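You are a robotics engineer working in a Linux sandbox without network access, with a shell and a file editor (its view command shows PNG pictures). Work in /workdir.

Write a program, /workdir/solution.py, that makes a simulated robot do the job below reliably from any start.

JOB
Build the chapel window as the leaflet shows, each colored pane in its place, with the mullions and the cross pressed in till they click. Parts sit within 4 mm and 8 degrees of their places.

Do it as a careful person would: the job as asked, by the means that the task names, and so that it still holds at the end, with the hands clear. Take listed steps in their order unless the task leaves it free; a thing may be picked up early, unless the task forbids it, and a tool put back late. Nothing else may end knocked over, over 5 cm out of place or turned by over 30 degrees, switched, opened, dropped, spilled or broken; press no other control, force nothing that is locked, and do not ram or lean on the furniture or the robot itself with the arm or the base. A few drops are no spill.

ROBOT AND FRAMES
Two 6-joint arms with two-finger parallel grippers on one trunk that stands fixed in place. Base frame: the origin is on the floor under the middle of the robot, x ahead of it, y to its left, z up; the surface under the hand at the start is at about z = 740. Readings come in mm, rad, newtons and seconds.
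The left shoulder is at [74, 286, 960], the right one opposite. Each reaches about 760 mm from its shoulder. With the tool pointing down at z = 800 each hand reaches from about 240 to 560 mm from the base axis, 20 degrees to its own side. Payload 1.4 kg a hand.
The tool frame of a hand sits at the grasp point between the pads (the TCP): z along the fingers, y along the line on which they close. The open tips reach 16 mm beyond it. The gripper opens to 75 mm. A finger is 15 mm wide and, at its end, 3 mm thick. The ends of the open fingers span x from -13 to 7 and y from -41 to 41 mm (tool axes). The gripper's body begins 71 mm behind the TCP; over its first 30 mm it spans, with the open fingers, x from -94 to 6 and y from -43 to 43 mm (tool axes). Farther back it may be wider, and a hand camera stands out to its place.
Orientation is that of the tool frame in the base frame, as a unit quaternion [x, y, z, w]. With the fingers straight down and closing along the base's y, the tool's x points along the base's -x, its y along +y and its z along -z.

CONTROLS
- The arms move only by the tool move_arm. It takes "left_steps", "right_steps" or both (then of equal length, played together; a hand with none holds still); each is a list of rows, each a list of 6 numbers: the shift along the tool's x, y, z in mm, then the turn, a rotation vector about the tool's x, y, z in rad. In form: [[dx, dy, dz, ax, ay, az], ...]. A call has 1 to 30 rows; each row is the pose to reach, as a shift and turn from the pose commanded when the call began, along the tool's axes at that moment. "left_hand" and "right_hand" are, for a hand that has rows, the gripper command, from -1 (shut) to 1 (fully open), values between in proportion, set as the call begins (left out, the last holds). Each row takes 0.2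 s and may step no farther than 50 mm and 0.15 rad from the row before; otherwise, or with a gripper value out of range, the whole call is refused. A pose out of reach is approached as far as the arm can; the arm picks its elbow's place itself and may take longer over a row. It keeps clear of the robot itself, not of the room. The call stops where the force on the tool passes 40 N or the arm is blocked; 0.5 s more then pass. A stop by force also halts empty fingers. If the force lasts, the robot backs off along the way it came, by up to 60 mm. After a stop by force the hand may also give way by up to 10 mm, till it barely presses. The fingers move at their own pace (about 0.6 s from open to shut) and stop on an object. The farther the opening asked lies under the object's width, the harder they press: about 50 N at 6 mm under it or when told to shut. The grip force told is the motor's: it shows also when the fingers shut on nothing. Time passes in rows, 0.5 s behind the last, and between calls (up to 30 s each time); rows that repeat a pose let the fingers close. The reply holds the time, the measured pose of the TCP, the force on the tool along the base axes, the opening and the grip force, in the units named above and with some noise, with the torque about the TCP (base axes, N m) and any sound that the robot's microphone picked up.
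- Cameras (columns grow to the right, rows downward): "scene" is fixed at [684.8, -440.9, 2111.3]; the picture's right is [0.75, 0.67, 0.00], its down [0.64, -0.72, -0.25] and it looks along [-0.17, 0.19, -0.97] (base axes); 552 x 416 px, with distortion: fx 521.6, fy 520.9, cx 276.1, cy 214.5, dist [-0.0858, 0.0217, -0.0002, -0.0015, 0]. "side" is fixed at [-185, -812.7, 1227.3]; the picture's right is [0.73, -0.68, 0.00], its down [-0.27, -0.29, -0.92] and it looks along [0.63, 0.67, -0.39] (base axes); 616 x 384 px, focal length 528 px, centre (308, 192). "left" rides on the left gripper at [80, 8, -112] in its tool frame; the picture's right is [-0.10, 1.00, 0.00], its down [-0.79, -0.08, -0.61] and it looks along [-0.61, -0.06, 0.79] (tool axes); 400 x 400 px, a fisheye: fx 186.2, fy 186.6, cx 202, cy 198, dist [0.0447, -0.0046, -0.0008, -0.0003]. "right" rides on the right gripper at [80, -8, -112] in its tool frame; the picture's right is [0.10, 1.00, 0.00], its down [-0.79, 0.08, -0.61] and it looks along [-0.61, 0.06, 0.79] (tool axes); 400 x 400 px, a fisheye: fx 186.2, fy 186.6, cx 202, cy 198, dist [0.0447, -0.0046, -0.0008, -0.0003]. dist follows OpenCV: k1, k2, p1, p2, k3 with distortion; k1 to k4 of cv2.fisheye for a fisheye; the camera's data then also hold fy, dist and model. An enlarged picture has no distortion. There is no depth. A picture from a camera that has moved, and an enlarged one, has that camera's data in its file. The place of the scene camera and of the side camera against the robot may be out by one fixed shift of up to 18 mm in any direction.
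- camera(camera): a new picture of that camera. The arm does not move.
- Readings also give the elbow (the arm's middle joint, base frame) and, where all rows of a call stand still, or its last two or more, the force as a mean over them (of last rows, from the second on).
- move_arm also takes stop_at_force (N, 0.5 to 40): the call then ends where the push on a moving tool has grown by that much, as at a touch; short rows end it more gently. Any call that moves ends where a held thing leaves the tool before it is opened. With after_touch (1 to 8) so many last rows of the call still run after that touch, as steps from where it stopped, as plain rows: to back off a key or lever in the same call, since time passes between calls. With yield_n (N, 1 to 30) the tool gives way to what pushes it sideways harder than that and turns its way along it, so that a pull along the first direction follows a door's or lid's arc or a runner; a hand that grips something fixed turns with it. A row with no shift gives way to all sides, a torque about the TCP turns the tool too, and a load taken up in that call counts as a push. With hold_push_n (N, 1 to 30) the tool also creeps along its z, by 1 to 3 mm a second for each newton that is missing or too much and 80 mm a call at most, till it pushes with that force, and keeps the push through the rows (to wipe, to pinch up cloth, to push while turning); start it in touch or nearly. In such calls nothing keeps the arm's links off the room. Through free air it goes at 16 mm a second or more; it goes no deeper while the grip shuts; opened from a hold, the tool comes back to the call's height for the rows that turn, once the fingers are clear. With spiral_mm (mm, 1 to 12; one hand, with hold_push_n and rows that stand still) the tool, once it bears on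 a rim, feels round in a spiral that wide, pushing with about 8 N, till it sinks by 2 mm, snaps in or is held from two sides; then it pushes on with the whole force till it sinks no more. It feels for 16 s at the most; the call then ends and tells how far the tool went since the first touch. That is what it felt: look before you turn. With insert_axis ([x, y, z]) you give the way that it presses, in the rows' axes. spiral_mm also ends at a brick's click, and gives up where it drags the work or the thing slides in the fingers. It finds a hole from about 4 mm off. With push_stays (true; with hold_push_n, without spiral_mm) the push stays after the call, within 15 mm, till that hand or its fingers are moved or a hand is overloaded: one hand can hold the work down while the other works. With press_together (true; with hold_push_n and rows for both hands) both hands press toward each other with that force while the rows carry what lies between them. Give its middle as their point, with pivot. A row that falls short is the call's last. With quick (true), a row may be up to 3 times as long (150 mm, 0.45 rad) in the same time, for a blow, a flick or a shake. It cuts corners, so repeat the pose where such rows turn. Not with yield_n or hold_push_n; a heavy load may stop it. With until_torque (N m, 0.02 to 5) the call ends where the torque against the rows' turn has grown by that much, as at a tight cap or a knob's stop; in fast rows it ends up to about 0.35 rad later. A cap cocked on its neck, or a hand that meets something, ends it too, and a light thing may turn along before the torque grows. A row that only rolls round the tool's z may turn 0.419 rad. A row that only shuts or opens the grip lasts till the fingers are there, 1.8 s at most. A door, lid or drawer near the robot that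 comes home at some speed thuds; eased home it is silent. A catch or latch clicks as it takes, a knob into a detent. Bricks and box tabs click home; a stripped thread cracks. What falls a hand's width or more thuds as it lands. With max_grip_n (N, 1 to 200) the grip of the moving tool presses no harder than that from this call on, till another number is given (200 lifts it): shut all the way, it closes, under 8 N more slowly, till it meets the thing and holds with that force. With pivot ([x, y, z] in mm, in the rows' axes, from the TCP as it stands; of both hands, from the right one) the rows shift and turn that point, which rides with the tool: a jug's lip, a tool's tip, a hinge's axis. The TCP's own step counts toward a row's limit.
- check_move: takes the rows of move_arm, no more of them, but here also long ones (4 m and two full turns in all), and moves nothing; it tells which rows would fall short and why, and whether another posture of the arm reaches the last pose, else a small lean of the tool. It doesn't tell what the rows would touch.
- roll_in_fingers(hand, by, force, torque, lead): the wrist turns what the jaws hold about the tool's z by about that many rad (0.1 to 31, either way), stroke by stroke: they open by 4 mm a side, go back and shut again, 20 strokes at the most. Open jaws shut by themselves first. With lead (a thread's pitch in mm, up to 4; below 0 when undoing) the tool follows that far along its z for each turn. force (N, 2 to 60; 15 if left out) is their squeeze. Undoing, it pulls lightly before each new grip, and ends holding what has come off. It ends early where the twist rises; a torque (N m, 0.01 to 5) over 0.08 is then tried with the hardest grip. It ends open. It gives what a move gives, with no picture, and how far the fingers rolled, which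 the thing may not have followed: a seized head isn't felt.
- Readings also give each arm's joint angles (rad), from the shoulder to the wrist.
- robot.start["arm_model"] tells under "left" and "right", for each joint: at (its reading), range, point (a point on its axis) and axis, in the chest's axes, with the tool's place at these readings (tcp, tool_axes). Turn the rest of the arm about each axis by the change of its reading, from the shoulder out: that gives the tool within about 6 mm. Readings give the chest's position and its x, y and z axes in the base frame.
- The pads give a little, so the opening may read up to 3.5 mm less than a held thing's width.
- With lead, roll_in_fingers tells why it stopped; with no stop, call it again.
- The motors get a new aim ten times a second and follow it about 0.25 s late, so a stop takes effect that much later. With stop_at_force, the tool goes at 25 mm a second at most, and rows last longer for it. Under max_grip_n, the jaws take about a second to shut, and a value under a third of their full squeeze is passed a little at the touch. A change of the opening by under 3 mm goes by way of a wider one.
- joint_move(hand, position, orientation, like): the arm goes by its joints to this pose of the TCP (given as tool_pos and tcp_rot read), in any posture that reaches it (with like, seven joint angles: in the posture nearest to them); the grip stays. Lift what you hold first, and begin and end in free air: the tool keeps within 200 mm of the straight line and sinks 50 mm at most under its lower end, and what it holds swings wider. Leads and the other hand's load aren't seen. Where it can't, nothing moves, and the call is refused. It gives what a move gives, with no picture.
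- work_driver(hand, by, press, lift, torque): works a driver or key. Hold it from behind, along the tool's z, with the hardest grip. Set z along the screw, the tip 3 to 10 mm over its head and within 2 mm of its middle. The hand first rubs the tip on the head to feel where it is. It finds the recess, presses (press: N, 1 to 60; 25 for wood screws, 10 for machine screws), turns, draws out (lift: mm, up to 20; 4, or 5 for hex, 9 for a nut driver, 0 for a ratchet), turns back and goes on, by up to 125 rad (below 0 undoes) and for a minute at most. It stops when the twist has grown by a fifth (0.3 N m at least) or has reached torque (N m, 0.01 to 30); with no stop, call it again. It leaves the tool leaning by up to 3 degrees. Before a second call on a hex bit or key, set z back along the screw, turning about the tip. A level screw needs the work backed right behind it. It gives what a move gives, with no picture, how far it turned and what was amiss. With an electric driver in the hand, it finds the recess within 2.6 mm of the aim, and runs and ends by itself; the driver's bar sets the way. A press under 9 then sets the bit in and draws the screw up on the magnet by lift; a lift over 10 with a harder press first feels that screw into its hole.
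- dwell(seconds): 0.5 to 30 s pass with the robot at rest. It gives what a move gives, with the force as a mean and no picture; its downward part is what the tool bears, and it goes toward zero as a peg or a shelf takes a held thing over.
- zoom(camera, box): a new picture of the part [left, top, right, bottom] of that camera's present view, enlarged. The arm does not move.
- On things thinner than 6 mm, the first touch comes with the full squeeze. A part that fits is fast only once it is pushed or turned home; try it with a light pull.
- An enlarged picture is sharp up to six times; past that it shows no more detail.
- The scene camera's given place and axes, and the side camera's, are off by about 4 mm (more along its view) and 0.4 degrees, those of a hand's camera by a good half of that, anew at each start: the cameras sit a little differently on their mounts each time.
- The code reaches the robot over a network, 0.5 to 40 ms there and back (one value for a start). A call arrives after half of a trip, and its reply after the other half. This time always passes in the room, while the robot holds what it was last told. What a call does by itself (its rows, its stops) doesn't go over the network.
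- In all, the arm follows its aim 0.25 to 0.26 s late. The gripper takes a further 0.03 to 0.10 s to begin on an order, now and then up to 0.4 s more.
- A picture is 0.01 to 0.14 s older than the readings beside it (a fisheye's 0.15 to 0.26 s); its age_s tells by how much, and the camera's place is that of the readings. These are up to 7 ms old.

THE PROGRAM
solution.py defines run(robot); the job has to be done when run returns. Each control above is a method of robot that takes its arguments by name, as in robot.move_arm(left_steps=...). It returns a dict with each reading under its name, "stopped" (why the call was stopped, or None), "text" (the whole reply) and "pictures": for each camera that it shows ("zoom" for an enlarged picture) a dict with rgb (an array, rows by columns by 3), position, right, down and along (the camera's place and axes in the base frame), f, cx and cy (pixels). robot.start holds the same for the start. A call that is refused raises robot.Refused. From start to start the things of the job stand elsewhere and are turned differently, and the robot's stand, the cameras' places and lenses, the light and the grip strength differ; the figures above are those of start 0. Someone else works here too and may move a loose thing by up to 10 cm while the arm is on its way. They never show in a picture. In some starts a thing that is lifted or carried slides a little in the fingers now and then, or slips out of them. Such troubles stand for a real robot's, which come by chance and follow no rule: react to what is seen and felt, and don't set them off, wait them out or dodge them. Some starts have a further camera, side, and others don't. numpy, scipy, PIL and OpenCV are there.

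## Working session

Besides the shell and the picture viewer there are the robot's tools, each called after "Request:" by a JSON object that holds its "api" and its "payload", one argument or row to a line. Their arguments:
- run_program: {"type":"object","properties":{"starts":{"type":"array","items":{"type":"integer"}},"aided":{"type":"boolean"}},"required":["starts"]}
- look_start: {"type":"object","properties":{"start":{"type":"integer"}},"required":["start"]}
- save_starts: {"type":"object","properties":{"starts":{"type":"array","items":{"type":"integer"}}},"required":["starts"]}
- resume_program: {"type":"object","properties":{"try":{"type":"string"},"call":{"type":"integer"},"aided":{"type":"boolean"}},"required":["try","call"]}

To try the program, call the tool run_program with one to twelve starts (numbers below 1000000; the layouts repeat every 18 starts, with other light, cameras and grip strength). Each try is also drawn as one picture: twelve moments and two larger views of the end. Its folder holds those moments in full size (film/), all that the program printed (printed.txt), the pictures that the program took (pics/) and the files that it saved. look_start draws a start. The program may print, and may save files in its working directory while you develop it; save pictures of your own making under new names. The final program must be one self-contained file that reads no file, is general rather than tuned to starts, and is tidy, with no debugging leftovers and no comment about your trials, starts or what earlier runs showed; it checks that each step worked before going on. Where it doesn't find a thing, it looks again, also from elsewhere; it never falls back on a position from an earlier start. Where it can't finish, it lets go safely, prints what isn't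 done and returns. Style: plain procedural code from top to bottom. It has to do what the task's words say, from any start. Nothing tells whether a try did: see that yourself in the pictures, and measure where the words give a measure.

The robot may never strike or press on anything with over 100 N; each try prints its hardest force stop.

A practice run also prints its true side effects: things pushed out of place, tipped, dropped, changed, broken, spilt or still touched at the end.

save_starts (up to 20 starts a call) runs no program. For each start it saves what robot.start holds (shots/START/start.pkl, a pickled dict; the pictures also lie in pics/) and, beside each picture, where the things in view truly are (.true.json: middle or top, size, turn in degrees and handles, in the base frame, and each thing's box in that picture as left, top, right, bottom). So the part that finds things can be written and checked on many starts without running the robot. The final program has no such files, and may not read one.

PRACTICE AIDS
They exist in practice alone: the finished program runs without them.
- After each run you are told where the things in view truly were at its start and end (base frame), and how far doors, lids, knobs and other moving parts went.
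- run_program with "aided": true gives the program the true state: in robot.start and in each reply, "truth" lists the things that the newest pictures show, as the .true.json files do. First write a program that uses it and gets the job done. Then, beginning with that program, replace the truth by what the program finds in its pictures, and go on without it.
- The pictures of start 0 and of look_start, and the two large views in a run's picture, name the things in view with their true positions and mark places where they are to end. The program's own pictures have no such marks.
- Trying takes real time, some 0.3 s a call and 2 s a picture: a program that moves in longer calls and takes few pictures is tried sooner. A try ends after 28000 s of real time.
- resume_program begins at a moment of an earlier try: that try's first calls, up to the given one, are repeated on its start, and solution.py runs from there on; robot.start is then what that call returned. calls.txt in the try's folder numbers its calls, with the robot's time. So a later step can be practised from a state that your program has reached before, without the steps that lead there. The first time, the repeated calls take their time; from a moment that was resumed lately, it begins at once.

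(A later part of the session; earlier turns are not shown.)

```bash
cd /workdir && cat src/p3_vision.py
```

```text
# ---------------------------------------------------------------- pictures

TABLE_MIDDLE, TABLE_REACH = np.array([480, 50]), np.array([280, 650])
TABLE_TINT = np.array([-0.135, -0.085])
PAINTS = {"wood": (67, 16, 0.22, 0.7), "brown": (39, 14, 0.22, 0.9), "gold": (76, 14, 0.7, 9.0),
          "yellow": (82, 14, 0.7, 9.0), "red": (0, 20, 0.7, 9.0), "green": (140, 28, 0.4, 9.0),
          "blue": (-134, 25, 0.45, 9.0), "purple": (-58, 28, 0.35, 9.0), "table": (-148, 35, 0.085, 0.35)}
things = {}
casts = {}
chance = np.random.default_rng(0)


def kind_of(name):
    return things[name]["shape"].split()[-1]


def tints(rgb):
    logs = np.log(rgb.astype(np.float32) + 6)
    return np.stack([logs[..., 0] - logs[..., 1], logs[..., 1] - logs[..., 2]], -1)


def make_view(camera, picture):
    pose = shift(*picture["position"])
    pose[:3, :3] = Rotation.from_matrix(np.array([picture[k] for k in ("right", "down", "along")]).T).as_matrix()
    return {"camera": camera, "pose": pose, "rgb": picture["rgb"].astype(np.float32), "maps": {},
            "focal": np.array([picture["f"], picture.get("fy", picture["f"])]),
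            "centre": np.array([picture["cx"], picture["cy"]]),
            "fisheye": picture.get("model") == "fisheye", "dist": picture.get("dist", [0.0] * 5)}


def project(view, points):
    local = (np.asarray(points) - view["pose"][:3, 3]) @ view["pose"][:3, :3]
    k = view["dist"]
    if view["fisheye"]:
        angle = np.arctan2(length(local[..., :2]), local[..., 2])[..., None]
        flat = unit(local[..., :2]) * angle * np.polyval([k[3], k[2], k[1], k[0], 1], angle ** 2)
    else:
        flat = local[..., :2] / np.maximum(local[..., 2:], 1.0)
        r2 = np.minimum(length(flat) ** 2, 2.0)[..., None]
        skew = np.array([k[3], k[2]])
        flat = flat * (np.polyval([k[4], k[1], k[0], 1], r2) + 2 * (flat @ skew)[..., None]) + r2 * skew
    return flat * view["focal"] + view["centre"] - 0.5


def rays(view, pixels):
    """The directions in which pixels look."""
    lens = np.diag([*view["focal"], 1.0])
    lens[:2, 2] = view["centre"] - 0.5
    undistort = cv2.fisheye.undistortPoints if view["fisheye"] else cv2.undistortPoints
    flat = undistort(np.array(pixels, float).reshape(-1, 1, 2), lens, np.array(view["dist"], float))[:, 0]
    return unit(np.c_[flat, np.ones(len(flat))]) @ view["pose"][:3, :3].T


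def in_picture(view, pixels, border=4):
    size = np.array(view["rgb"].shape[1::-1])
    inside = ((pixels > border) & (pixels < size - 1 - border)).all(-1)
    return inside & (length(pixels - size / 2) < 0.53 * size[0] - border) if view["fisheye"] else inside


def sample(image, pixels):
    """The image's values at an array of pixels, rows by columns by 2."""
    return cv2.remap(image, pixels.astype(np.float32), None, cv2.INTER_LINEAR, borderMode=cv2.BORDER_REPLICATE)


def learn_cast(view):
    """Take the camera's colour cast from the pale blue table."""
    x, y = np.mgrid[230:620:6, -400:450:6].reshape(2, -1)
    pixels = project(view, np.stack([x, y, 0 * x + TABLE], -1))
    colours = sample(view["rgb"], pixels[None])[0][in_picture(view, pixels)]
    tint = tints(colours)
    pale = tint[(length(tint) < 0.33) & (colours.mean(-1) > 95)]
    casts[view["camera"]] = np.percentile(pale, 30, 0) - TABLE_TINT if len(pale) > 100 else np.zeros(2)


def ramp(values, low, high):
    return np.clip((values - low) / (high - low), 0, 1)


def paint_map(view, paint):
    """How well each pixel matches a paint, from 0 to 1."""
    maps = view["maps"]
    if not maps:
        smooth = cv2.GaussianBlur(view["rgb"], (0, 0), 0.7)
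        tint = tints(smooth) - casts[view["camera"]] * ramp(smooth[..., 1:], 256, 225)
        tint[..., 0] = np.where((smooth[..., 0] > 246) & (tint[..., 1] > 0.15),
                                np.maximum(tint[..., 0], np.minimum(0.45 * tint[..., 1], 0.24)), tint[..., 0])
        maps.update(hue=np.arctan2(tint[..., 1], tint[..., 0]) / DEG, depth=length(tint),
                    light=np.log(view["rgb"].mean(-1) + 6))
    if paint not in maps:
        if paint == "white":
            shaded = 0.14 * ramp(maps["light"], 5.35, 5.1)
            match = (ramp(maps["depth"] - shaded, 0.18, 0.11) * ramp(maps["light"], 4.0, 4.4)
                     * (1 - paint_map(view, "table")))
        elif paint == "tinted":
            match = np.max([paint_map(view, one) for one in PANE_PAINTS], 0)
        elif paint == "black":
            match = ramp(maps["depth"], 0.26, 0.16) * ramp(maps["light"], 4.7, 4.3)
        else:
            hue, width, low, high = PAINTS[paint]
            match = (ramp(abs((maps["hue"] - hue + 180) % 360 - 180), 1.3 * width, 0.7 * width)
                     * ramp(maps["depth"], 0.7 * low, 1.15 * low) * ramp(maps["depth"], 1.2 * high, 0.85 * high))
        maps[paint] = match.astype(np.float32)
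    return maps[paint]


# ---------------------------------------------------------------- fitting shapes to pictures

def first_hits(origin, ends, among=None):
    """For rays from a point: where each first meets a known thing (1 at its end), and the paint there."""
    nearest, paints = np.full(len(ends), np.inf), np.full(len(ends), "", "U8")
    ways = unit(ends - origin)
    for thing in things.values() if among is None else among:
        back = inverse(thing["pose"])
        start = apply(back, [origin])[0]
        for part in SHAPES[thing["shape"]]["solids"]:
            middle = (part["points"].min(0) + part["points"].max(0)) / 2
            towards = thing["pose"][:3, :3] @ (middle - start)
            near = np.flatnonzero(length(np.cross(ways, towards)) < length(part["points"] - middle).max())
            slope = (apply(back, ends[near]) - start) @ part["planes"][:, :3].T + 1e-12
            crossing = -(part["planes"][:, :3] @ start + part["planes"][:, 3]) / slope
            enter = np.where(slope < 0, crossing, -np.inf).max(1)
            hit = (enter < np.where(slope > 0, crossing, np.inf).min(1)) & (enter > 0) & (enter < nearest[near])
            nearest[near[hit]], paints[near[hit]] = enter[hit], part["paint"]
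    return nearest, paints


def gold_covered(view, pose):
    """How much more gold than other paints the cross covers at a pose; in glare, gold looks like wood."""
    eye, pixels = view["pose"][:3, 3], np.argwhere(np.ones(view["rgb"].shape[:2]))[:, ::-1]
    covered = np.isfinite(first_hits(eye, eye + rays(view, pixels), [{"shape": "cross", "pose": pose}])[0])
    return (paint_map(view, "gold") + 0.5 * paint_map(view, "wood") - 0.5).ravel()[covered].sum()


def pick_rows(table, rows):
    return {key: column[rows] for key, column in table.items()}


def visible_edges(view, names, most=500):
    """Points on those edges of the named things that the view should show."""
    eye, tables = view["pose"][:3, 3], []
    for name in names:
        edges, pose = dict(SHAPES[things[name]["shape"]]["edges"]), things[name]["pose"]
        edges["at"] = apply(pose, edges["at"])
        edges.update({key: edges[key] @ pose[:3, :3].T for key in ("along", "first", "second")})
        tables.append(edges)
    edges = {key: np.concatenate([table[key] for table in tables]) for key in tables[0]}
    ray = unit(edges["at"] - eye)
    facing = -np.array([(ray * edges[key]).sum(-1) for key in ("first", "second")])
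    mirroring = (facing > 0) & (facing < 0.1) & np.isin(edges["paint"], PANE_PAINTS)
    first, second = (facing > 0) & ~mirroring
    edges["mirroring"] = mirroring.any(0)
    sharp = (edges["first"] * edges["second"]).sum(-1) < 0.75
    wanted = np.choose(edges["kind"], [(first != second) | (first & sharp), first, first & ~second])
    edges["crease"] = (edges["kind"] == OUTLINE) & first & second
    outward = unit(np.cross(edges["along"], ray))
    lean = edges["second"] + edges["first"] * np.where(first & second, -1, 1)[:, None]
    edges["outward"] = outward * np.sign((outward * lean).sum(-1))[:, None]
    pixels = project(view, edges["at"])
    tangent = project(view, edges["at"] + edges["along"] * 0.1) - pixels
    across = project(view, edges["at"] + edges["outward"] * 0.1) - pixels
    normal = unit(tangent[:, ::-1] * [1, -1])
    edges["normal"] = normal * np.sign((normal * across).sum(-1))[:, None]
    edges["scale"] = abs((normal * across).sum(-1)) * 10 + 1e-6
    wanted &= in_picture(view, pixels) & (edges["from_end"] * length(tangent) * 10 > 1.2)
    rows = np.flatnonzero(wanted)
    cells = np.c_[pixels[rows] // 3, (edges["normal"][rows] * 1.2).round(), edges["crease"][rows]]
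    rows = rows[np.sort(np.unique(cells, axis=0, return_index=True)[1])]
    edges = pick_rows(edges, rows[::1 + len(rows) // (2 * most)])
    aside = edges["outward"] * (2.5 / edges["scale"])[:, None]
    slack = np.where(edges["kind"] == OUTLINE, 0.4, 5.0) / length(edges["at"] - eye)
    free = first_hits(eye, edges["at"])[0] > 1 - slack
    for side in (-1, 1):
        reach, paints = first_hits(eye, edges["at"] + side * aside)
        free &= (reach > 1 - slack - 3 * length(aside) / length(edges["at"] - eye)) | (paints == edges["paint"]) & (side < 0)
    edges["crease"] |= (edges["kind"] == OUTLINE) & (paints == edges["paint"]) & ~edges["mirroring"]
    edges["channel"] = np.where(edges["kind"] == OUTLINE, edges["paint"], "light")
    rows = np.flatnonzero(free)
    return pick_rows(edges, rows[::1 + len(rows) // most])


def correction(twist, centre):
    return shift(*centre) @ from_step(twist) @ shift(*-centre)


def pixel_slopes(view, points, centre):
    """How the pixels of points move when the points shift, and turn about a centre."""
    pixels = project(view, points)
    moves = [np.broadcast_to(axis, points.shape) for axis in np.eye(3)]
    moves += [np.cross(axis, points - centre) for axis in np.eye(3)]
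    sizes = [0.1] * 3 + [0.001] * 3
    return pixels, np.stack([(project(view, points + m * s) - pixels) / s for m, s in zip(moves, sizes)], -1)


def outline_slope(view, channel, blur):
    """The gradient of a paint's map, scaled to about 1 at a clean outline."""
    if (channel, blur) not in view["maps"]:
        paint_map(view, "table")
        smooth = cv2.GaussianBlur(paint_map(view, channel), (0, 0), blur)
        slope = np.dstack(np.gradient(smooth)[::-1]) * 2.5 * blur
        view["maps"][channel, blur] = (slope / np.maximum(1, length(slope))[..., None]).astype(np.float32)
    return view["maps"][channel, blur]


def rough_fit(view, edges, centre, spread):
    """Search widely for the move, in units of the spread, that lays outlines on their paints."""
    rows = np.flatnonzero(~edges["crease"])
    edges = pick_rows(edges, rows[::1 + len(rows) // 250])
    if len(rows) < 10:
        return np.zeros(spread.shape[1])
    pixels, slopes = pixel_slopes(view, edges["at"], centre)
    slopes = slopes @ spread
    stiffness, axes = np.linalg.eigh(np.einsum("nia,nib->ab", slopes, slopes) / len(pixels))
    tries = chance.normal(size=(3000, len(axes))) * 1.3
    tries[0] = 0
    for blur in (5.0, 3.5, 2.5, 1.8, 1.3):
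        moved = pixels + (tries @ slopes.reshape(-1, len(axes)).T).reshape(len(tries), -1, 2)
        score = -0.008 * (tries ** 2).sum(1)
        for channel in np.unique(edges["channel"]):
            mine = edges["channel"] == channel
            slope = sample(outline_slope(view, channel, blur), moved[:, mine])
            score -= np.einsum("kni,ni->k", slope, edges["normal"][mine]) / len(pixels)
        best = tries[np.argsort(-score)[:25]]
        jitter = np.minimum(0.6, 0.4 * blur / np.sqrt(abs(stiffness) + 1e-9))
        tries = np.vstack([best, best.repeat(32, 0) + (chance.normal(size=(800, len(axes))) * jitter) @ axes.T])
    return best[0]


def edge_offsets(view, edges, pixels, reach):
    """Along each normal: how far off the likeliest edge lies, and how clear it is (0 to 1)."""
    steps = np.arange(-reach - 2, reach + 2.1, 0.5)
    line = pixels[:, None] + steps[:, None] * edges["normal"][:, None]
    beside = (edges["normal"][:, ::-1] * [1, -1])[:, None]
    colour = sum(sample(view["rgb"], line + k * beside) for k in (-1, 0, 1)) / 3
    change = colour[:, 5:-3] ** 1.5 - colour[:, 3:-5] ** 1.5
    inner, outer = np.log(colour[:, 1:-7] + 10), np.log(colour[:, 7:-1] + 10)
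    match = np.zeros(line.shape[:2], np.float32)
    for paint in np.unique(edges["paint"]):
        match[edges["paint"] == paint] = sample(paint_map(view, paint), line[edges["paint"] == paint])
    gate = np.where(edges["crease"][:, None], np.minimum(match[:, :-8], match[:, 8:]),
                    (0.15 + 0.85 * match[:, :-8]) * (1 - 0.6 * match[:, 8:]))
    gate = np.where(edges["kind"][:, None] == OUTLINE, gate, (change.sum(-1) < 0) * match[:, :-8] ** 0.3)
    size = length(change)
    clarity = ramp(length(outer - inner), 0.06, 0.35) * gate
    peak = (size[:, 1:-1] >= size[:, :-2]) & (size[:, 1:-1] > size[:, 2:])
    merit = peak * (clarity * np.sqrt(size) * np.exp(-(steps[4:-4] / reach) ** 2))[:, 1:-1]
    rows, k = np.arange(len(pixels)), merit.argmax(1) + 1
    before, here, after = size[rows, k - 1], size[rows, k], size[rows, k + 1]
    offsets = steps[k + 4] + 0.25 * np.clip((after - before) / (2 * here - before - after + 1e-6), -1, 1)
    return offsets, clarity[rows, k] * (merit.max(1) > 0)


def move_things(names, move):
    for name in names:
        things[name]["pose"] = move @ things[name]["pose"]


def fit(names, views, centre, spread, search=True):
    """Find the rigid move that lays the named things on the pictures.

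    The columns of spread are the moves (shift, turn about centre) to be expected. Gives the move,
    the share of the outline that was found again, and the spread that is left.
    """
    amount, move, found, information = np.zeros(spread.shape[1]), np.eye(4), 0.0, np.eye(spread.shape[1])
    if search:
        amount = rough_fit(views[0], visible_edges(views[0], names), centre, spread)
    for count, reaches in enumerate([(4, 3, 2)] + [(6, 4, 3)] * (len(views) > 1) + [(2, 2)]):
        move = correction(spread @ amount, centre)
        move_things(names, move)
        seen = [(view, visible_edges(view, names)) for view in (views if count else views[:1])]
        move_things(names, inverse(move))
        seen = [(view, edges, apply(inverse(move), edges["at"])) for view, edges in seen if len(edges["at"]) > 5]
        if not seen:
            return np.eye(4), 0.0, spread
        for reach in reaches:
            rows = []
            for view, edges, points in seen:
                twist = spread @ amount
                pixels, slopes = pixel_slopes(view, apply(correction(twist, centre), points), centre + twist[:3])
                offsets, clarity = edge_offsets(view, edges, pixels, reach)
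                noise = np.hypot(0.3, 0.15 * edges["scale"])
                weight = clarity * np.where(edges["crease"], 0.3, 1) * min(1, 60 / len(points))
                rows.append((np.einsum("ni,nia->na", edges["normal"], slopes) @ spread, offsets, noise, weight,
                             clarity, edges["crease"]))
            slopes, offsets, noise, weight, clarity, crease = map(np.concatenate, zip(*rows))
            change = np.zeros(len(amount))
            for loose in (2 * reach, reach, 2, 2):
                trust = weight / noise ** 2 / (1 + ((offsets - slopes @ change) / (loose * noise)) ** 2) ** 2
                information = np.eye(len(amount)) + (slopes.T * trust) @ slopes
                change = np.linalg.solve(information, (slopes.T * trust) @ offsets - amount)
            amount = amount + change
            close = abs(offsets - slopes @ change) < 0.4 + 2 * noise
            counted = ~crease | ((~crease).sum() < 15)
            found = (close & (clarity > 0.3) & counted).sum() / max(12, counted.sum())
    return correction(spread @ amount, centre), found, spread @ np.linalg.cholesky(np.linalg.inv(information))


# ---------------------------------------------------------------- searching the table

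def footprint(members, cell):
    """Probe points for a group of things at the origin: on its top, and on a ring round it."""
    points = np.vstack([apply(m["pose"], SHAPES[m["shape"]]["points"]) for m in members])
    half = int(abs(points[:, :2]).max() / cell) + 6
    x, y = np.mgrid[-half:half + 1, -half:half + 1].reshape(2, -1) * cell
    reach, paints = first_hits(np.array([0, 0, 1e6]), np.stack([x, y, 0 * x], -1), members)
    heights = np.where(np.isfinite(reach), (1 - reach) * 1e6, 0)
    inside = np.isfinite(reach).reshape(2 * half + 1, -1)
    away = cv2.distanceTransform((~inside).astype(np.uint8), cv2.DIST_L2, 3).ravel()
    layers = {}
    for paint in set(paints) & {"white", *PAINTS}:
        levels = np.where(paints == paint, (heights / (4 * cell)).round(), -1)
        share = (paints == paint).sum() ** 0.5 / sum((paints == p).sum() ** 0.5 for p in set(paints) - {""})
        for level in np.unique(levels[levels >= 0]):
            chosen = levels == level
            layers[paint, heights[chosen].mean()] = (np.c_[x, y][chosen], share / (paints == paint).sum())
    ring = (away > 1.3) & (away < 4.3)
    main = SHAPES[members[0]["shape"]]["solids"][0]["paint"]
    layers[main, 0.4 * min(points[:, 2].max(), 24) + 0.01] = (np.c_[x, y][ring], -1 / ring.sum())
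    return layers, int(half * 1.42)


def likely_places(view, members, yaws, count, middle=TABLE_MIDDLE, reach=TABLE_REACH, cell=3.0):
    """The places on the table, within reach of a middle, where the picture looks most like the group."""
    layers, half = footprint(members, cell)
    x, y = np.meshgrid(*(np.arange(m - r, m + r, cell) for m, r in zip(middle, reach)), indexing="ij")
    wide_x, wide_y = np.meshgrid(x[0, 0] + np.arange(-half, len(x) + half) * cell,
                                 y[0, 0] + np.arange(-half, x.shape[1] + half) * cell, indexing="ij")
    flats = {}
    for paint, height in layers:
        pixels = project(view, np.stack([wide_x, wide_y, 0 * wide_x + TABLE + height], -1))
        flats[paint, height] = np.where(in_picture(view, pixels, 0), sample(paint_map(view, paint), pixels), 0.3)
    best, best_yaw = np.full(x.shape, -1.0), np.zeros(x.shape)
    for yaw in yaws:
        score = 0
        for key, (probes, weight) in layers.items():
            kernel = np.zeros((2 * half + 1,) * 2, np.float32)
            np.add.at(kernel, tuple((probes @ turn(Z, yaw)[:2, :2].T / cell).round().astype(int).T + half), weight)
            score += cv2.matchTemplate(flats[key].astype(np.float32), kernel, cv2.TM_CCORR)
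        best_yaw, best = np.where(score > best, yaw, best_yaw), np.maximum(score, best)
    places = []
    for _ in range(count):
        k = np.unravel_index(best.argmax(), best.shape)
        places.append((best[k], on_table(x[k], y[k], best_yaw[k])))
        best[np.hypot(x - x[k], y - y[k]) < 0.5 * half * cell] = -1
    return places


def at_height(view, pixels, height):
    """The points that pixels show, if these lie at a height over the table."""
    eye, ways = view["pose"][:3, 3], rays(view, pixels)
    return eye + ways * (TABLE + height - eye[2]) / np.minimum(ways[:, 2:], -0.05)


def stray_paint(view, paint):
    """A map that is 1 where a paint shows that no known thing accounts for, 0 where it may be hidden, and else negative."""
    shown, eye = paint_map(view, paint) > 0.5, view["pose"][:3, 3]
    grid = np.mgrid[0:shown.shape[0]:2, 0:shown.shape[1]:2][::-1] + 0.5
    ends = at_height(view, grid.reshape(2, -1).T, 0)
    reach, paints = first_hits(eye, ends)
    behind = first_hits(eye, ends, [thing for thing in things.values() if thing["shape"] in ("stand", "shelf")])[0]
    known, tall = (cv2.resize(mask.reshape(grid.shape[1:]).astype(np.float32), shown.shape[::-1])
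                   for mask in (~np.isin(paints, ["", "wood"]) | (behind < 1), (1 - reach) * (eye[2] - TABLE) > 45))
    margin = np.ones((2 * int(2 * view["focal"][0] / (eye[2] - TABLE)) + 3,) * 2)
    return np.where(shown, 1 - np.ceil(cv2.dilate(known, margin)), 0.65 * tall - 0.7)


def stray_patches(view, paint, near):
    """The pixels of each patch of stray paint over the table, large and near ones first."""
    count, labels = cv2.connectedComponents((stray_paint(view, paint) > 0).astype(np.uint8))
    patches = []
    for label in np.flatnonzero(np.bincount(labels.ravel(), minlength=count)[1:] > 8) + 1:
        pixels = np.argwhere(labels == label)[:, ::-1]
        point = at_height(view, [pixels.mean(0)], 15)[0]
        area = len(pixels) * (length(point - view["pose"][:3, 3]) / view["focal"][0]) ** 2
        if 60 < area < 25000 and (abs(point[:2] - TABLE_MIDDLE) < TABLE_REACH + 40).all():
            patches.append((length((point - near)[:2]) / 150 - np.log(min(area, 1500)), pixels))
    return [pixels for _, pixels in sorted(patches, key=lambda patch: patch[0])]


def likely_poses(view, name, pixel, wobble):
    """Poses in which a part covers the stray paint round a pixel best: at rest on the table or a rack, or leaning."""
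    form = SHAPES[things[name]["shape"]]
    paint = form["solids"][0]["paint"]
    inside = np.vstack([chance.dirichlet([0.7 / len(part["points"])] * len(part["points"]), 60) @ part["points"]
                        for part in form["solids"] if part["paint"] == paint])
    middle, stray = inside.mean(0), cv2.GaussianBlur(stray_paint(view, paint), (0, 0), 2)
    poses = (turn(Z, np.arange(0, 360, 30) * DEG)[:, None] @ RESTS[kind_of(name)]).reshape(-1, 4, 4)
    poses[:, :3, 3] = [at_height(view, [pixel], -apply(pose, inside - middle)[:, 2].min())[0] for pose in poses]
    eye, reach = view["pose"][:3, 3], length(inside - middle).max()
    for scatter in np.repeat([1.0, 0.6, 0.35, 0.2, 0.1], 4):
        noise = chance.normal(size=(len(poses), 40, 6)) * scatter * (np.arange(40) > 0)[:, None]
        tries = poses[:, None].repeat(40, 1)
        turns = Rotation.from_rotvec((noise[..., 3:] * [wobble, wobble, 0.3]).reshape(-1, 3)).as_matrix()
        tries[..., :3, :3] = turns.reshape(-1, 40, 3, 3) @ tries[..., :3, :3]
        tries[..., :2, 3] += 0.2 * reach * noise[..., :2]
        floor = TABLE + chance.choice([0, PLINTH_TOP], tries.shape[:2]) + 3 * noise[..., 2]
        rise = (floor - apply(tries, form["points"] - middle)[..., 2].min(-1)) * (np.arange(40) > 0)
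        ways = eye - tries[..., :3, 3]
        tries[..., :3, 3] += ways * (rise / ways[..., 2])[..., None]
        pixels = project(view, apply(tries, inside - middle))
        spread = pixels - pixels.mean(-2, keepdims=True)
        scores = (abs(np.linalg.det(spread.swapaxes(-1, -2) @ spread)) ** 0.3
                  * sample(stray, pixels.reshape(-1, len(inside), 2)).mean(1).reshape(len(poses), -1))
        poses, best = tries[np.arange(len(poses)), scores.argmax(1)], scores.max(1)
    return poses[np.argsort(-best)[:28]] @ shift(*-middle)
```

```bash
cd /workdir && cat src/p4_move.py src/p5_plan.py
```

```text
# ---------------------------------------------------------------- moving the arms

LAG = np.array([7.0, 27.5, 18.5, 22.0, 16.3, 12.7]) / 1000
SAG = np.array([0.0, -4.0, -3.0, 0.0, 0.0, 0.0]) / 1000
STIFFNESS = np.array([80, 80, 80, 10, 10, 10]) * 1000.0
TIPS = (0, 0, 10)
JOINT_CHOICES = np.array(list(itertools.product((0, 1), repeat=6)))
arms = {}
belief = SimpleNamespace(slots={}, cover=np.zeros((0, 0)), latched=0, tried=[], reseated=[], lost=[],
                         worked_at=np.r_[TABLE_MIDDLE, TABLE])


class Trouble(Exception):
    """A step did not work out. It names the thing that has to be looked for again, if any."""

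    def __init__(self, message, missing=None):
        super().__init__(message)
        self.missing = missing


def read_joints(reply, hand):
    """The joint angles as read, sharpened by the finer reading of the tool's place."""
    joints = np.delete(reply[hand + "_joint angles"], 2)
    place = tool_at(hand, joints)[:3, 3]
    slopes = jacobian(hand, joints, place)[:3]
    return joints + slopes.T @ np.linalg.solve(slopes @ slopes.T + 125 ** 2 * np.eye(3), reply[hand + "_tool_pos"] - place)


def make_arm(robot, hand):
    joints = read_joints(robot.start, hand)
    camera = make_view(hand, robot.start["pictures"][hand])["pose"]
    return SimpleNamespace(robot=robot, hand=hand, aim=joints, adrift=True, read=joints, offset=np.zeros(6),
                           lag=LAG.copy(), sag=SAG.copy(), mount=inverse(tool_at(hand, joints)) @ camera,
                           held=None, grip=None, width=0.0)


def follow_arm(arm):
    """Put the model of the hand, and what it holds, where the arm truly is."""
    arm.joints = arm.read + arm.offset
    arm.tool = tool_at(arm.hand, arm.joints)
    for part, side in (("palm", 0), ("finger+", 1), ("finger-", -1)):
        things[f"{arm.hand} {part}"] = {"shape": part, "pose": arm.tool @ shift(y=side * arm.opening / 2),
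                                        "base": arm.hand}
    if arm.held:
        things[arm.held]["pose"] = arm.tool @ arm.grip


def note(reply):
    for hand, arm in arms.items():
        arm.read = read_joints(reply, hand)
        arm.opening, arm.force = reply[hand + "_opening"], np.array(reply[hand + "_ft_force"])
        follow_arm(arm)
    sounds = str(reply.get("heard", ""))
    belief.latched += sounds.count("snap") - sounds.count("pop")
    return reply


def effort(hand, path):
    """How many rows of move_arm each leg of a path of joint angles takes."""
    poses = tool_at(hand, path)
    steps = step_between(poses[:-1], poses[1:])
    return np.maximum(length(steps[:, :3]) / 40, length(steps[:, 3:]) / 0.09)


def send(arm, aims, **options):
    """Command one set of joint angles after another."""
    aims = np.vstack([arm.aim, np.clip(aims, LOWEST, HIGHEST)])
    aims = np.vstack([np.linspace(a, b, int(rows) + 2)[1:] for a, b, rows in zip(aims, aims[1:], effort(arm.hand, aims))])
    for first in range(0, len(aims), 30):
        rows = step_between(tool_at(arm.hand, arm.aim), tool_at(arm.hand, aims[first:first + 30]))
        reply = note(arm.robot.move_arm(**{arm.hand + "_steps": rows.tolist()}, **options))
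        arm.aim = aims[first:first + 30][-1]
        if reply["stopped"] or any("out of reach" in key for key in reply):
            arm.aim, arm.adrift = arm.read, True
            if reply["stopped"] or abs(rows).max() > 1e-6:
                raise Trouble(f"the {arm.hand} arm stopped: {reply['stopped'] or 'out of reach'}")


def resync(arm):
    """After a stop the commanded pose is unknown: set it anew."""
    if arm.adrift:
        pose = tool_at(arm.hand, arm.read)
        note(arm.robot.joint_move(hand=arm.hand, position=pose[:3, 3].tolist(),
                                  orientation=Rotation.from_matrix(pose[:3, :3]).as_quat().tolist(),
                                  like=np.insert(arm.read, 2, 0).tolist()))
        arm.aim, arm.adrift = joints_for(arm.hand, pose), False


def bearing(arm, push=0.0):
    """What the soft joints must be told beyond their angles, to bear what is held and to push down."""
    point = things[arm.held]["pose"][:3, 3] if arm.held else apply(arm.tool, [TIPS])[0]
    lift = (WEIGHTS.get(things[arm.held]["shape"], 0.0) if arm.held else 0.0) - push
    return arm.sag + jacobian(arm.hand, arm.joints, point)[2] * lift / STIFFNESS


def drive(arm, path, push=0.0, learn=False, **options):
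    """Go along true joint angles, leading each joint by the friction that holds it back."""
    if np.isnan(path).any():
        raise Trouble(f"the {arm.hand} arm does not reach")
    resync(arm)
    place, way, aims = arm.read, np.zeros(6), []
    for goal in np.array(path) - arm.offset:
        moves = abs(goal - place) > 0.0005
        way, place = np.where(moves, np.sign(goal - place), way), np.where(moves, goal, place)
        aims.append(place + way * arm.lag)
    take_up = arm.read + 0.8 * np.sign(aims[0] - arm.read) * arm.lag
    send(arm, np.array([take_up, *aims, aims[-1], aims[-1], place]) + bearing(arm, push), **options)
    if learn:
        short = np.clip(place - arm.read, -0.008, 0.008) * abs(way)
        arm.lag = np.clip(arm.lag + 0.25 * short * way, 0.6 * LAG, 1.6 * LAG)
        arm.sag = arm.sag + 0.25 * short


def eased(hand, corners, pace=1.0):
    """Joint angles along a path with corners, starting and ending gently."""
    fine = np.vstack([np.linspace(a, b, 8, endpoint=False) for a, b in zip(corners, corners[1:])] + [corners[-1]])
    done = np.r_[0, np.cumsum(effort(hand, fine) + 1e-9)]
    parts = np.linspace(0, np.pi, int(1.6 * done[-1] / pace) + 5)[1:]
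    return np.stack([np.interp(done[-1] * (1 - np.cos(parts)) / 2, done, column) for column in fine.T], -1)


def slide(arm, goal, pace=0.4):
    """Take the tool to a pose in a straight line."""
    step = step_between(arm.tool, goal)
    corners = joints_for(arm.hand, np.array([arm.tool @ from_step(step * part) for part in np.linspace(0, 1, 7)]))
    if np.isnan(corners).any():
        raise Trouble(f"the {arm.hand} arm does not reach")
    drive(arm, eased(arm.hand, corners, pace))


def lift(arm, rise):
    """Take a hand straight up, or up and back where the arm does not reach that high."""
    for up, back in itertools.product((rise, rise / 2), (0, 15, 30, 45)):
        goal = shift(z=up) @ arm.tool @ shift(z=-back)
        if leeway(joints_for(arm.hand, goal)) > 0:
            return slide(arm, goal)


def settle(arm, goal, tip, within, turn_within, lean=(0.0, 0.0)):
    """Nudge a few joints at a time till a point of the tool (tip, in its frame) is where the goal puts it.

    The height matters less: the point may lie a little off along an upright or leaning line.
    Tells whether it was about there already.
    """
    weigh = np.diag(1 / np.array([within, within, max(within, 2.0), *[turn_within] * 3]))
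    weigh[:2, 2] = -np.array(lean) / within
    for count in range(10):
        here, there = apply(arm.tool, [tip])[0], apply(goal, [tip])[0]
        miss = weigh @ np.r_[there - here, Rotation.from_matrix(goal[:3, :3] @ arm.tool[:3, :3].T).as_rotvec()]
        if max(length(miss[:3]), length(miss[3:])) < (1 if count else 1.3):
            break
        slopes = weigh @ jacobian(arm.hand, arm.joints, here) * JOINT_CHOICES[1:, None]
        nudges = np.linalg.pinv(slopes) @ miss
        left = length(miss - np.einsum("kij,kj->ki", slopes, nudges)) ** 2 + (slopes ** 2).sum((1, 2)) * 0.0012 ** 2
        drive(arm, arm.joints + np.linspace(0, 1, 4)[1:, None] * nudges[left.argmin()], learn=True)
    return count == 0


def shoulder_lean(arm, point):
    """How far a point goes sideways for each mm that the shoulder alone lifts it."""
    slopes = jacobian(arm.hand, arm.joints, point)[:3, 1]
    return slopes[:2] / slopes[2]


def dip(arm, point, drop, push):
    """Lower a point by the shoulder alone, while friction keeps the other joints still."""
    nudge = -drop / jacobian(arm.hand, arm.joints, point)[2, 1] * np.eye(6)[1]
    drive(arm, arm.joints + np.linspace(0, 1, 5)[1:, None] * nudge, push)


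def finger_order(arm, opening):
    return {} if opening is None else {arm.hand + "_hand": float(np.clip(opening / 37.5 - 1, -1, 1))}


def set_fingers(arm, opening):
    resync(arm)
    send(arm, [arm.aim] * 4, **finger_order(arm, opening))


# ---------------------------------------------------------------- planning

PARKED = np.array([-1.25, 0.0, 1.3, 1.2, 1.57, 0.0])
FINGER_BALLS = [(x, side * thick, z, radius, side)
                for z, inner, count, thick, radius in [(14.5, -7.5, 3, 1.5, 1.5), (8, -12, 4, 2, 2.5), (2, -16, 4, 2.5, 3.5),
                                                       (-5, -21, 5, 3, 4.5), (-13, -25, 5, 4, 6), (-23, -31, 4, 6, 9),
                                                       (-35, -38, 4, 9, 13), (-52, -52, 3, 13, 18)]
                for x in np.linspace(inner, 6 - thick, count) for side in (1, -1)]
BODY_BALLS = [(x, y, -94, 32, 0) for x in (-72, -44, -16) for y in (-28, 0, 28)] + [
    (-44, 0, -130, 42, 0), (-44, 0, -166, 45, 0), (80, 0, -112, 30, 0), (50, 0, -125, 22, 0), (20, 0, -135, 22, 0)]
BALLS = np.array(FINGER_BALLS + BODY_BALLS)
FOREARM = [(x, 0, 60) for x in (65, 125, 185, 245)]
NO_LOAD = np.zeros((0, 3))


def gaps(centres, radii, ignore):
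    """How far balls are from the table and the known things, up to 40 mm."""
    radii = np.broadcast_to(radii, centres.shape[:-1])
    room = np.minimum(centres[..., 2] - TABLE - radii, 40)
    for name, thing in things.items():
        if name not in ignore and thing["base"] not in ignore:
            form = SHAPES[thing["shape"]]
            corners = apply(thing["pose"], form["points"])
            near = np.maximum(corners.min(0) - centres, centres - corners.max(0)).max(-1) - radii < room
            local = apply(inverse(thing["pose"]), centres[near])
            for part in form["solids"]:
                outside = (local @ part["planes"][:, :3].T + part["planes"][:, 3]).max(-1, initial=-1e3)
                room[near] = np.minimum(room[near], outside - radii[near])
    return room


def ball_gaps(hand, joints, opening, load=NO_LOAD):
    """The room round the fingers, the body of the hand, the forearm and a load (points in the tool's frame)."""
    frames = links(hand, joints)
    centres = [apply(frames[-1], BALLS[:, :3] + BALLS[:, 4:] * [0, opening / 2, 0]), apply(frames[2], FOREARM),
               apply(frames[-1], load)]
    return gaps(np.concatenate(centres, -2), np.r_[BALLS[:, 3], [45] * len(FOREARM), np.zeros(len(load))], SIDE)


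def clearance(hand, joints, opening, load=NO_LOAD):
    return ball_gaps(hand, joints, opening, load).min(-1)


def load_of(arm):
    if not arm.held:
        return NO_LOAD
    points = SHAPES[things[arm.held]["shape"]]["edges"]["at"]
    return apply(arm.grip, points[::1 + len(points) // 70])


def route(arm, goal):
    """Corners of a path of joint angles that keeps clear, a hand's width or two over the table."""
    start, best, least = arm.joints, None, np.inf
    ends = clearance(arm.hand, np.array([start, goal]), arm.opening, load_of(arm))
    for margin, scatter in itertools.product((1.0, 0.6, 0.2), (0.0, 0.1, 0.2, 0.35, 0.5, 0.7)):
        parts = np.sort(chance.beta(0.6, 0.6, (40, 2, 1)), 1)
        vias = start + (goal - start) * parts + chance.normal(size=(40, 2, 6)) * scatter
        rises = chance.uniform(0, 150, (40, 1)) * (np.arange(40) > 0)[:, None]
        vias = joints_for(arm.hand, shift(z=rises) @ tool_at(arm.hand, vias))
        for via in vias[leeway(vias).min(1) > 0][:20]:
            corners = np.array([start, *via, goal])
            rows = effort(arm.hand, corners)
            if rows.sum() > least:
                continue
            path = np.vstack([np.linspace(a, b, int(2 * n) + 3) for a, b, n in zip(corners, corners[1:], rows)])
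            tools = tool_at(arm.hand, path)
            way = np.r_[0, np.cumsum(length(np.diff(tools[:, :3, 3], axis=0)))]
            wanted = np.minimum(ends[0] + 0.15 * margin * way, ends[1] + 0.15 * margin * (way[-1] - way)) - 2
            wanted = np.minimum(wanted, 8 + 14 * margin)
            room = clearance(arm.hand, path, arm.opening, load_of(arm))
            lowest = apply(tools, np.vstack([[0, 0, 16], load_of(arm)]))[..., 2].min(1)
            cost = rows.sum() * (1 + (ramp(lowest, 915, 800) + 3 * ramp(lowest, 1000, 1200) + ramp(room, 40, 15)).mean())
            if (room > wanted).all() and cost < least:
                best, least = corners, cost
        if best is not None:
            return best
    raise Trouble(f"there is no free way for the {arm.hand} arm")


def travel(arm, goal, opening=None):
    """Go to joint angles through free air, with the other arm out of the way."""
    other = arms[OTHER[arm.hand]]
    if goal is not PARKED and abs(other.joints - PARKED).max() > 0.2:
        travel(other, PARKED)
    drive(arm, eased(arm.hand, route(arm, goal)), **finger_order(arm, opening))
    doubt(arm.hand, [0.003] * 6)


def viewpoint(arm, point, distance, swing, slant):
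    """Joint angles from which the hand's camera sees a point past the fingers, and their cost."""
    ahead = np.arctan2(point[1] - 300 * SIDE[arm.hand], point[0] - 60)
    yaw, tilt, far = np.array(list(itertools.product(np.arange(-60, 61, 20) * DEG, np.arange(-20, 51, 10) * DEG,
                                                     (0, 40, 80, 120, 200, 300)))).T
    poses = (shift(*point) @ turn(Z, ahead + yaw) @ turn(Y, -tilt) @ DOWN @ turn(Y, -16 * DEG)
             @ shift(z=-distance - far) @ turn(Y, 16 * DEG) @ shift(*-arm.mount[:3, 3]))
    joints = joints_for(arm.hand, poses)
    cost = abs(yaw - swing) + abs(tilt - slant) + far / 80 + 3 * ramp(leeway(joints), 0.3, 0.05)
    rows = np.flatnonzero(leeway(joints) > 0.05)
    cost[leeway(joints) <= 0.05] = np.inf
    cost[rows[clearance(arm.hand, joints[rows], arm.opening) < 30]] = np.inf
    return joints[cost.argmin()], cost.min()


# For each kind of part, the ways to hold it: the turn of the closing line from the part's y, the
# width, how low the finger tips go, where they stop if the part lies, the pad's height, a cost, and
# for a fallen part from which other side the fingers come.
GRIPS = {"light": [(0, 38, 7.5, 8, 10, 0.0, 0)],
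         "mullion": [(90, 16, 119, 9, 30, 0.0, 0), (0, 18, 119, 8, 30, 0.15, 0), (90, 16, 139, 0, 10, 1.0, 0),
                     (90, 16, 50, 9, 30, 0.5, 180), (0, 18, 50, 8, 30, 0.5, 180)],
         "pane": [(90, 56, 20, 2.5, 20, 0.0, 0), (0, 5, 20, 0, 20, 1.0, 0), (90, 40, 20, 2.5, 20, 0.5, 90)],
         "gable": [(90, 28, 58, 8, 12, 0.0, 0), (0, 30, 35, 0, 25, 1.2, 0)],
         "crown": [(0, 26, 56, 0, 12, 0.0, 0)],
         "cross": [(0, 10, 38, 0, 28, 0.0, 0), (90, 38, 39, 5, 12, 0.1, 0),
                   (0, 10, 25, 5, 20, 0.5, 180), (90, 10, 25, 5, 20, 0.5, 180)]}


def grasps_for(yaw, width, floor, far_side, pad, cost, side):
    """Tool poses in the part's frame for one way to hold it, with their costs."""
    tilt = np.arange(-130, 131, 8) * DEG + 2 * DEG
    upright = np.clip(pad / 2 * np.tan(np.clip(tilt - 20 * DEG, -1, 1)), -8, 8)
    lying = np.sign(tilt) * (far_side - 1 - 6.7 * abs(np.cos(tilt)))
    wanted = np.r_[abs(tilt) < 100 * DEG, (abs(tilt) > 40 * DEG) & (far_side > 0)]
    tilt, across, extra = np.tile(tilt, 2)[wanted], np.r_[upright, lying][wanted], np.repeat([0, 0.8], len(tilt))[wanted]
    poses = (shift(z=floor) @ turn(Y, side * DEG) @ turn(Z, yaw * DEG) @ shift(across, 0, 6.7 * abs(np.sin(tilt)))
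             @ turn(Y, -tilt) @ DOWN @ shift(0.7, 0, -15.6))
    return poses, cost + extra + abs(tilt - 22 * DEG) + 3 * ramp(tilt, 0, -40 * DEG)


def gape(width):
    return min(75, width + 14)


def working_costs(arm, tools, opening, care=1.0):
    """How awkward it is to work at tool poses and straight above them; infinite where it can't be done."""
    joints = joints_for(arm.hand, shift(z=np.array([0, 16, 55])[:, None, None]) @ tools)
    room = leeway(joints - arm.offset).min(0)
    within = room > 0.05 * care
    costs = np.where(within, 1.5 * ramp(room, 0.35, 0.05) ** 2, np.inf)
    fingers, body = (part.min((0, 2)) for part in np.split(ball_gaps(arm.hand, joints[:, within], opening),
                                                           [len(FINGER_BALLS)], -1))
    costs[within] += np.where((fingers > 1.2 * care - 1) & (body > 4 * care), 1.5 * ramp(body, 22, 4), np.inf)
    return costs


def has_fallen(name):
    return (things[name]["pose"] @ SYMMETRIES[kind_of(name)])[:, 2, 2].max() < 0.9


def holds(name, pose):
    """For each arm and grip, the cost of holding a part at a pose, by symmetry and grasp."""
    at_rest, things[name]["pose"] = things[name]["pose"], pose
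    poses, costs = pose @ SYMMETRIES[kind_of(name)][:, None], {}
    for hand, grip in itertools.product(SIDE, GRIPS[kind_of(name)]):
        tools = poses @ grasps_for(*grip)[0]
        usable = has_fallen(name) or not grip[-1]
        costs[hand, grip] = working_costs(arms[hand], tools, gape(grip[1])) if usable else np.full(tools.shape[:2], np.inf)
    things[name]["pose"] = at_rest
    return costs


def cheapest(moves):
    return min(moves, key=lambda move: move.cost, default=SimpleNamespace(cost=np.inf))


def best_move(name, taking, leaving, place):
    """The best arm and grasp that do both for taking a part and for leaving it."""
    moves = []
    for hand, grip in taking:
        grasps, costs = grasps_for(*grip)
        costs = costs + taking[hand, grip].min(0) + leaving[hand, grip].min(0)
        k = costs.argmin()
        moves.append(SimpleNamespace(cost=costs[k] + 0.5 * belief.tried.count((name, hand, grip)), name=name,
                                     arm=arms[hand], grip=grip, place=place,
                                     grasp=SYMMETRIES[kind_of(name)][taking[hand, grip][:, k].argmin()] @ grasps[k]))
    return cheapest(moves)


def make_place(shape_name, pose, on=None, entry=0.0, release=0.0, span=30.0, catch=False):
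    """Where a part goes: how far above its seat it enters and is let go, and how wide the mouth is."""
    return SimpleNamespace(shape=shape_name, pose=pose, on=on, entry=entry, release=release, span=span,
                           catch=catch, part=None)


def place_pose(place, rise=0.0):
    return shift(z=rise) @ (things[place.on]["pose"] if place.on else np.eye(4)) @ place.pose


def direct_move(name, place, widths=None):
    taking = {(hand, grip): costs for (hand, grip), costs in holds(name, things[name]["pose"]).items()
              if not widths or grip[1] in widths}
    return best_move(name, taking, holds(name, place_pose(place, place.release)), place)


def free_spots(name, or_lying, away_from=()):
    """Places on the bare table where a part can be left for a while."""
    view, shape_name, spots = scene_view(), things[name]["shape"], []
    for rest in RESTS[kind_of(name)][:3 if or_lying else 1]:
        points = apply(rest, SHAPES[shape_name]["points"])
        low, high = points.min(0), points.max(0)
        half, rest = (high - low) / 2 + 28, shift(*-(low + high)[:2] / 2, -low[2]) @ rest
        probes = [(x * half[0], y * half[1], 0) for x in np.linspace(-1, 1, 9) for y in np.linspace(-1, 1, 9)]
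        poses = on_table(*chance.uniform((250, -520, -np.pi), (640, 560, np.pi), (1500, 3)).T)
        bare = (sample(paint_map(view, "table"), project(view, apply(poses, probes))) > 0.3).mean(1) > 0.95
        bare &= gaps(apply(poses @ shift(z=12), probes), 0, [name, *SIDE]).min(1) > 3
        for point in away_from:
            bare &= length(poses[:, :2, 3] - point[:2]) > 200
        spots += [make_place(shape_name, pose @ rest) for pose in poses[bare][:150]]
    return spots


def move_by_table(names, place, away_from=()):
    """The first of the moves that take one of some like parts to a place, with a new grasp after each."""
    taking = {name: holds(name, things[name]["pose"]) for name in names}
    spots = free_spots(names[0], any(map(has_fallen, names)), away_from)
    between = [holds(names[0], spot.pose) for spot in spots]
    leaving = holds(names[0], place_pose(place, place.release))
    for _ in range(3):
        onward = [1.5 + best_move(names[0], costs, leaving, place).cost for costs in between]
        leaving = {key: np.vstack([leaving[key], *(costs[key] + more for costs, more in zip(between, onward))]).min(0)[None]
                   for key in leaving}
    moves = []
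    for name, (spot, costs, more) in itertools.product(names, zip(spots, between, onward)):
        moves.append(best_move(name, taking[name], costs, spot))
        moves[-1].cost += more
    return cheapest(moves)


def in_the_way(name, place, others):
    """The fewest of some other parts without which a part can be taken to a place."""
    for count in range(1, len(others) + 1):
        costs = {}
        for gone in itertools.combinations(others, count):
            move_things(gone, shift(z=-500))
            costs[gone] = direct_move(name, place).cost
            move_things(gone, shift(z=500))
        if min(costs.values()) < 3:
            return min(costs, key=costs.get)
    return ()
```

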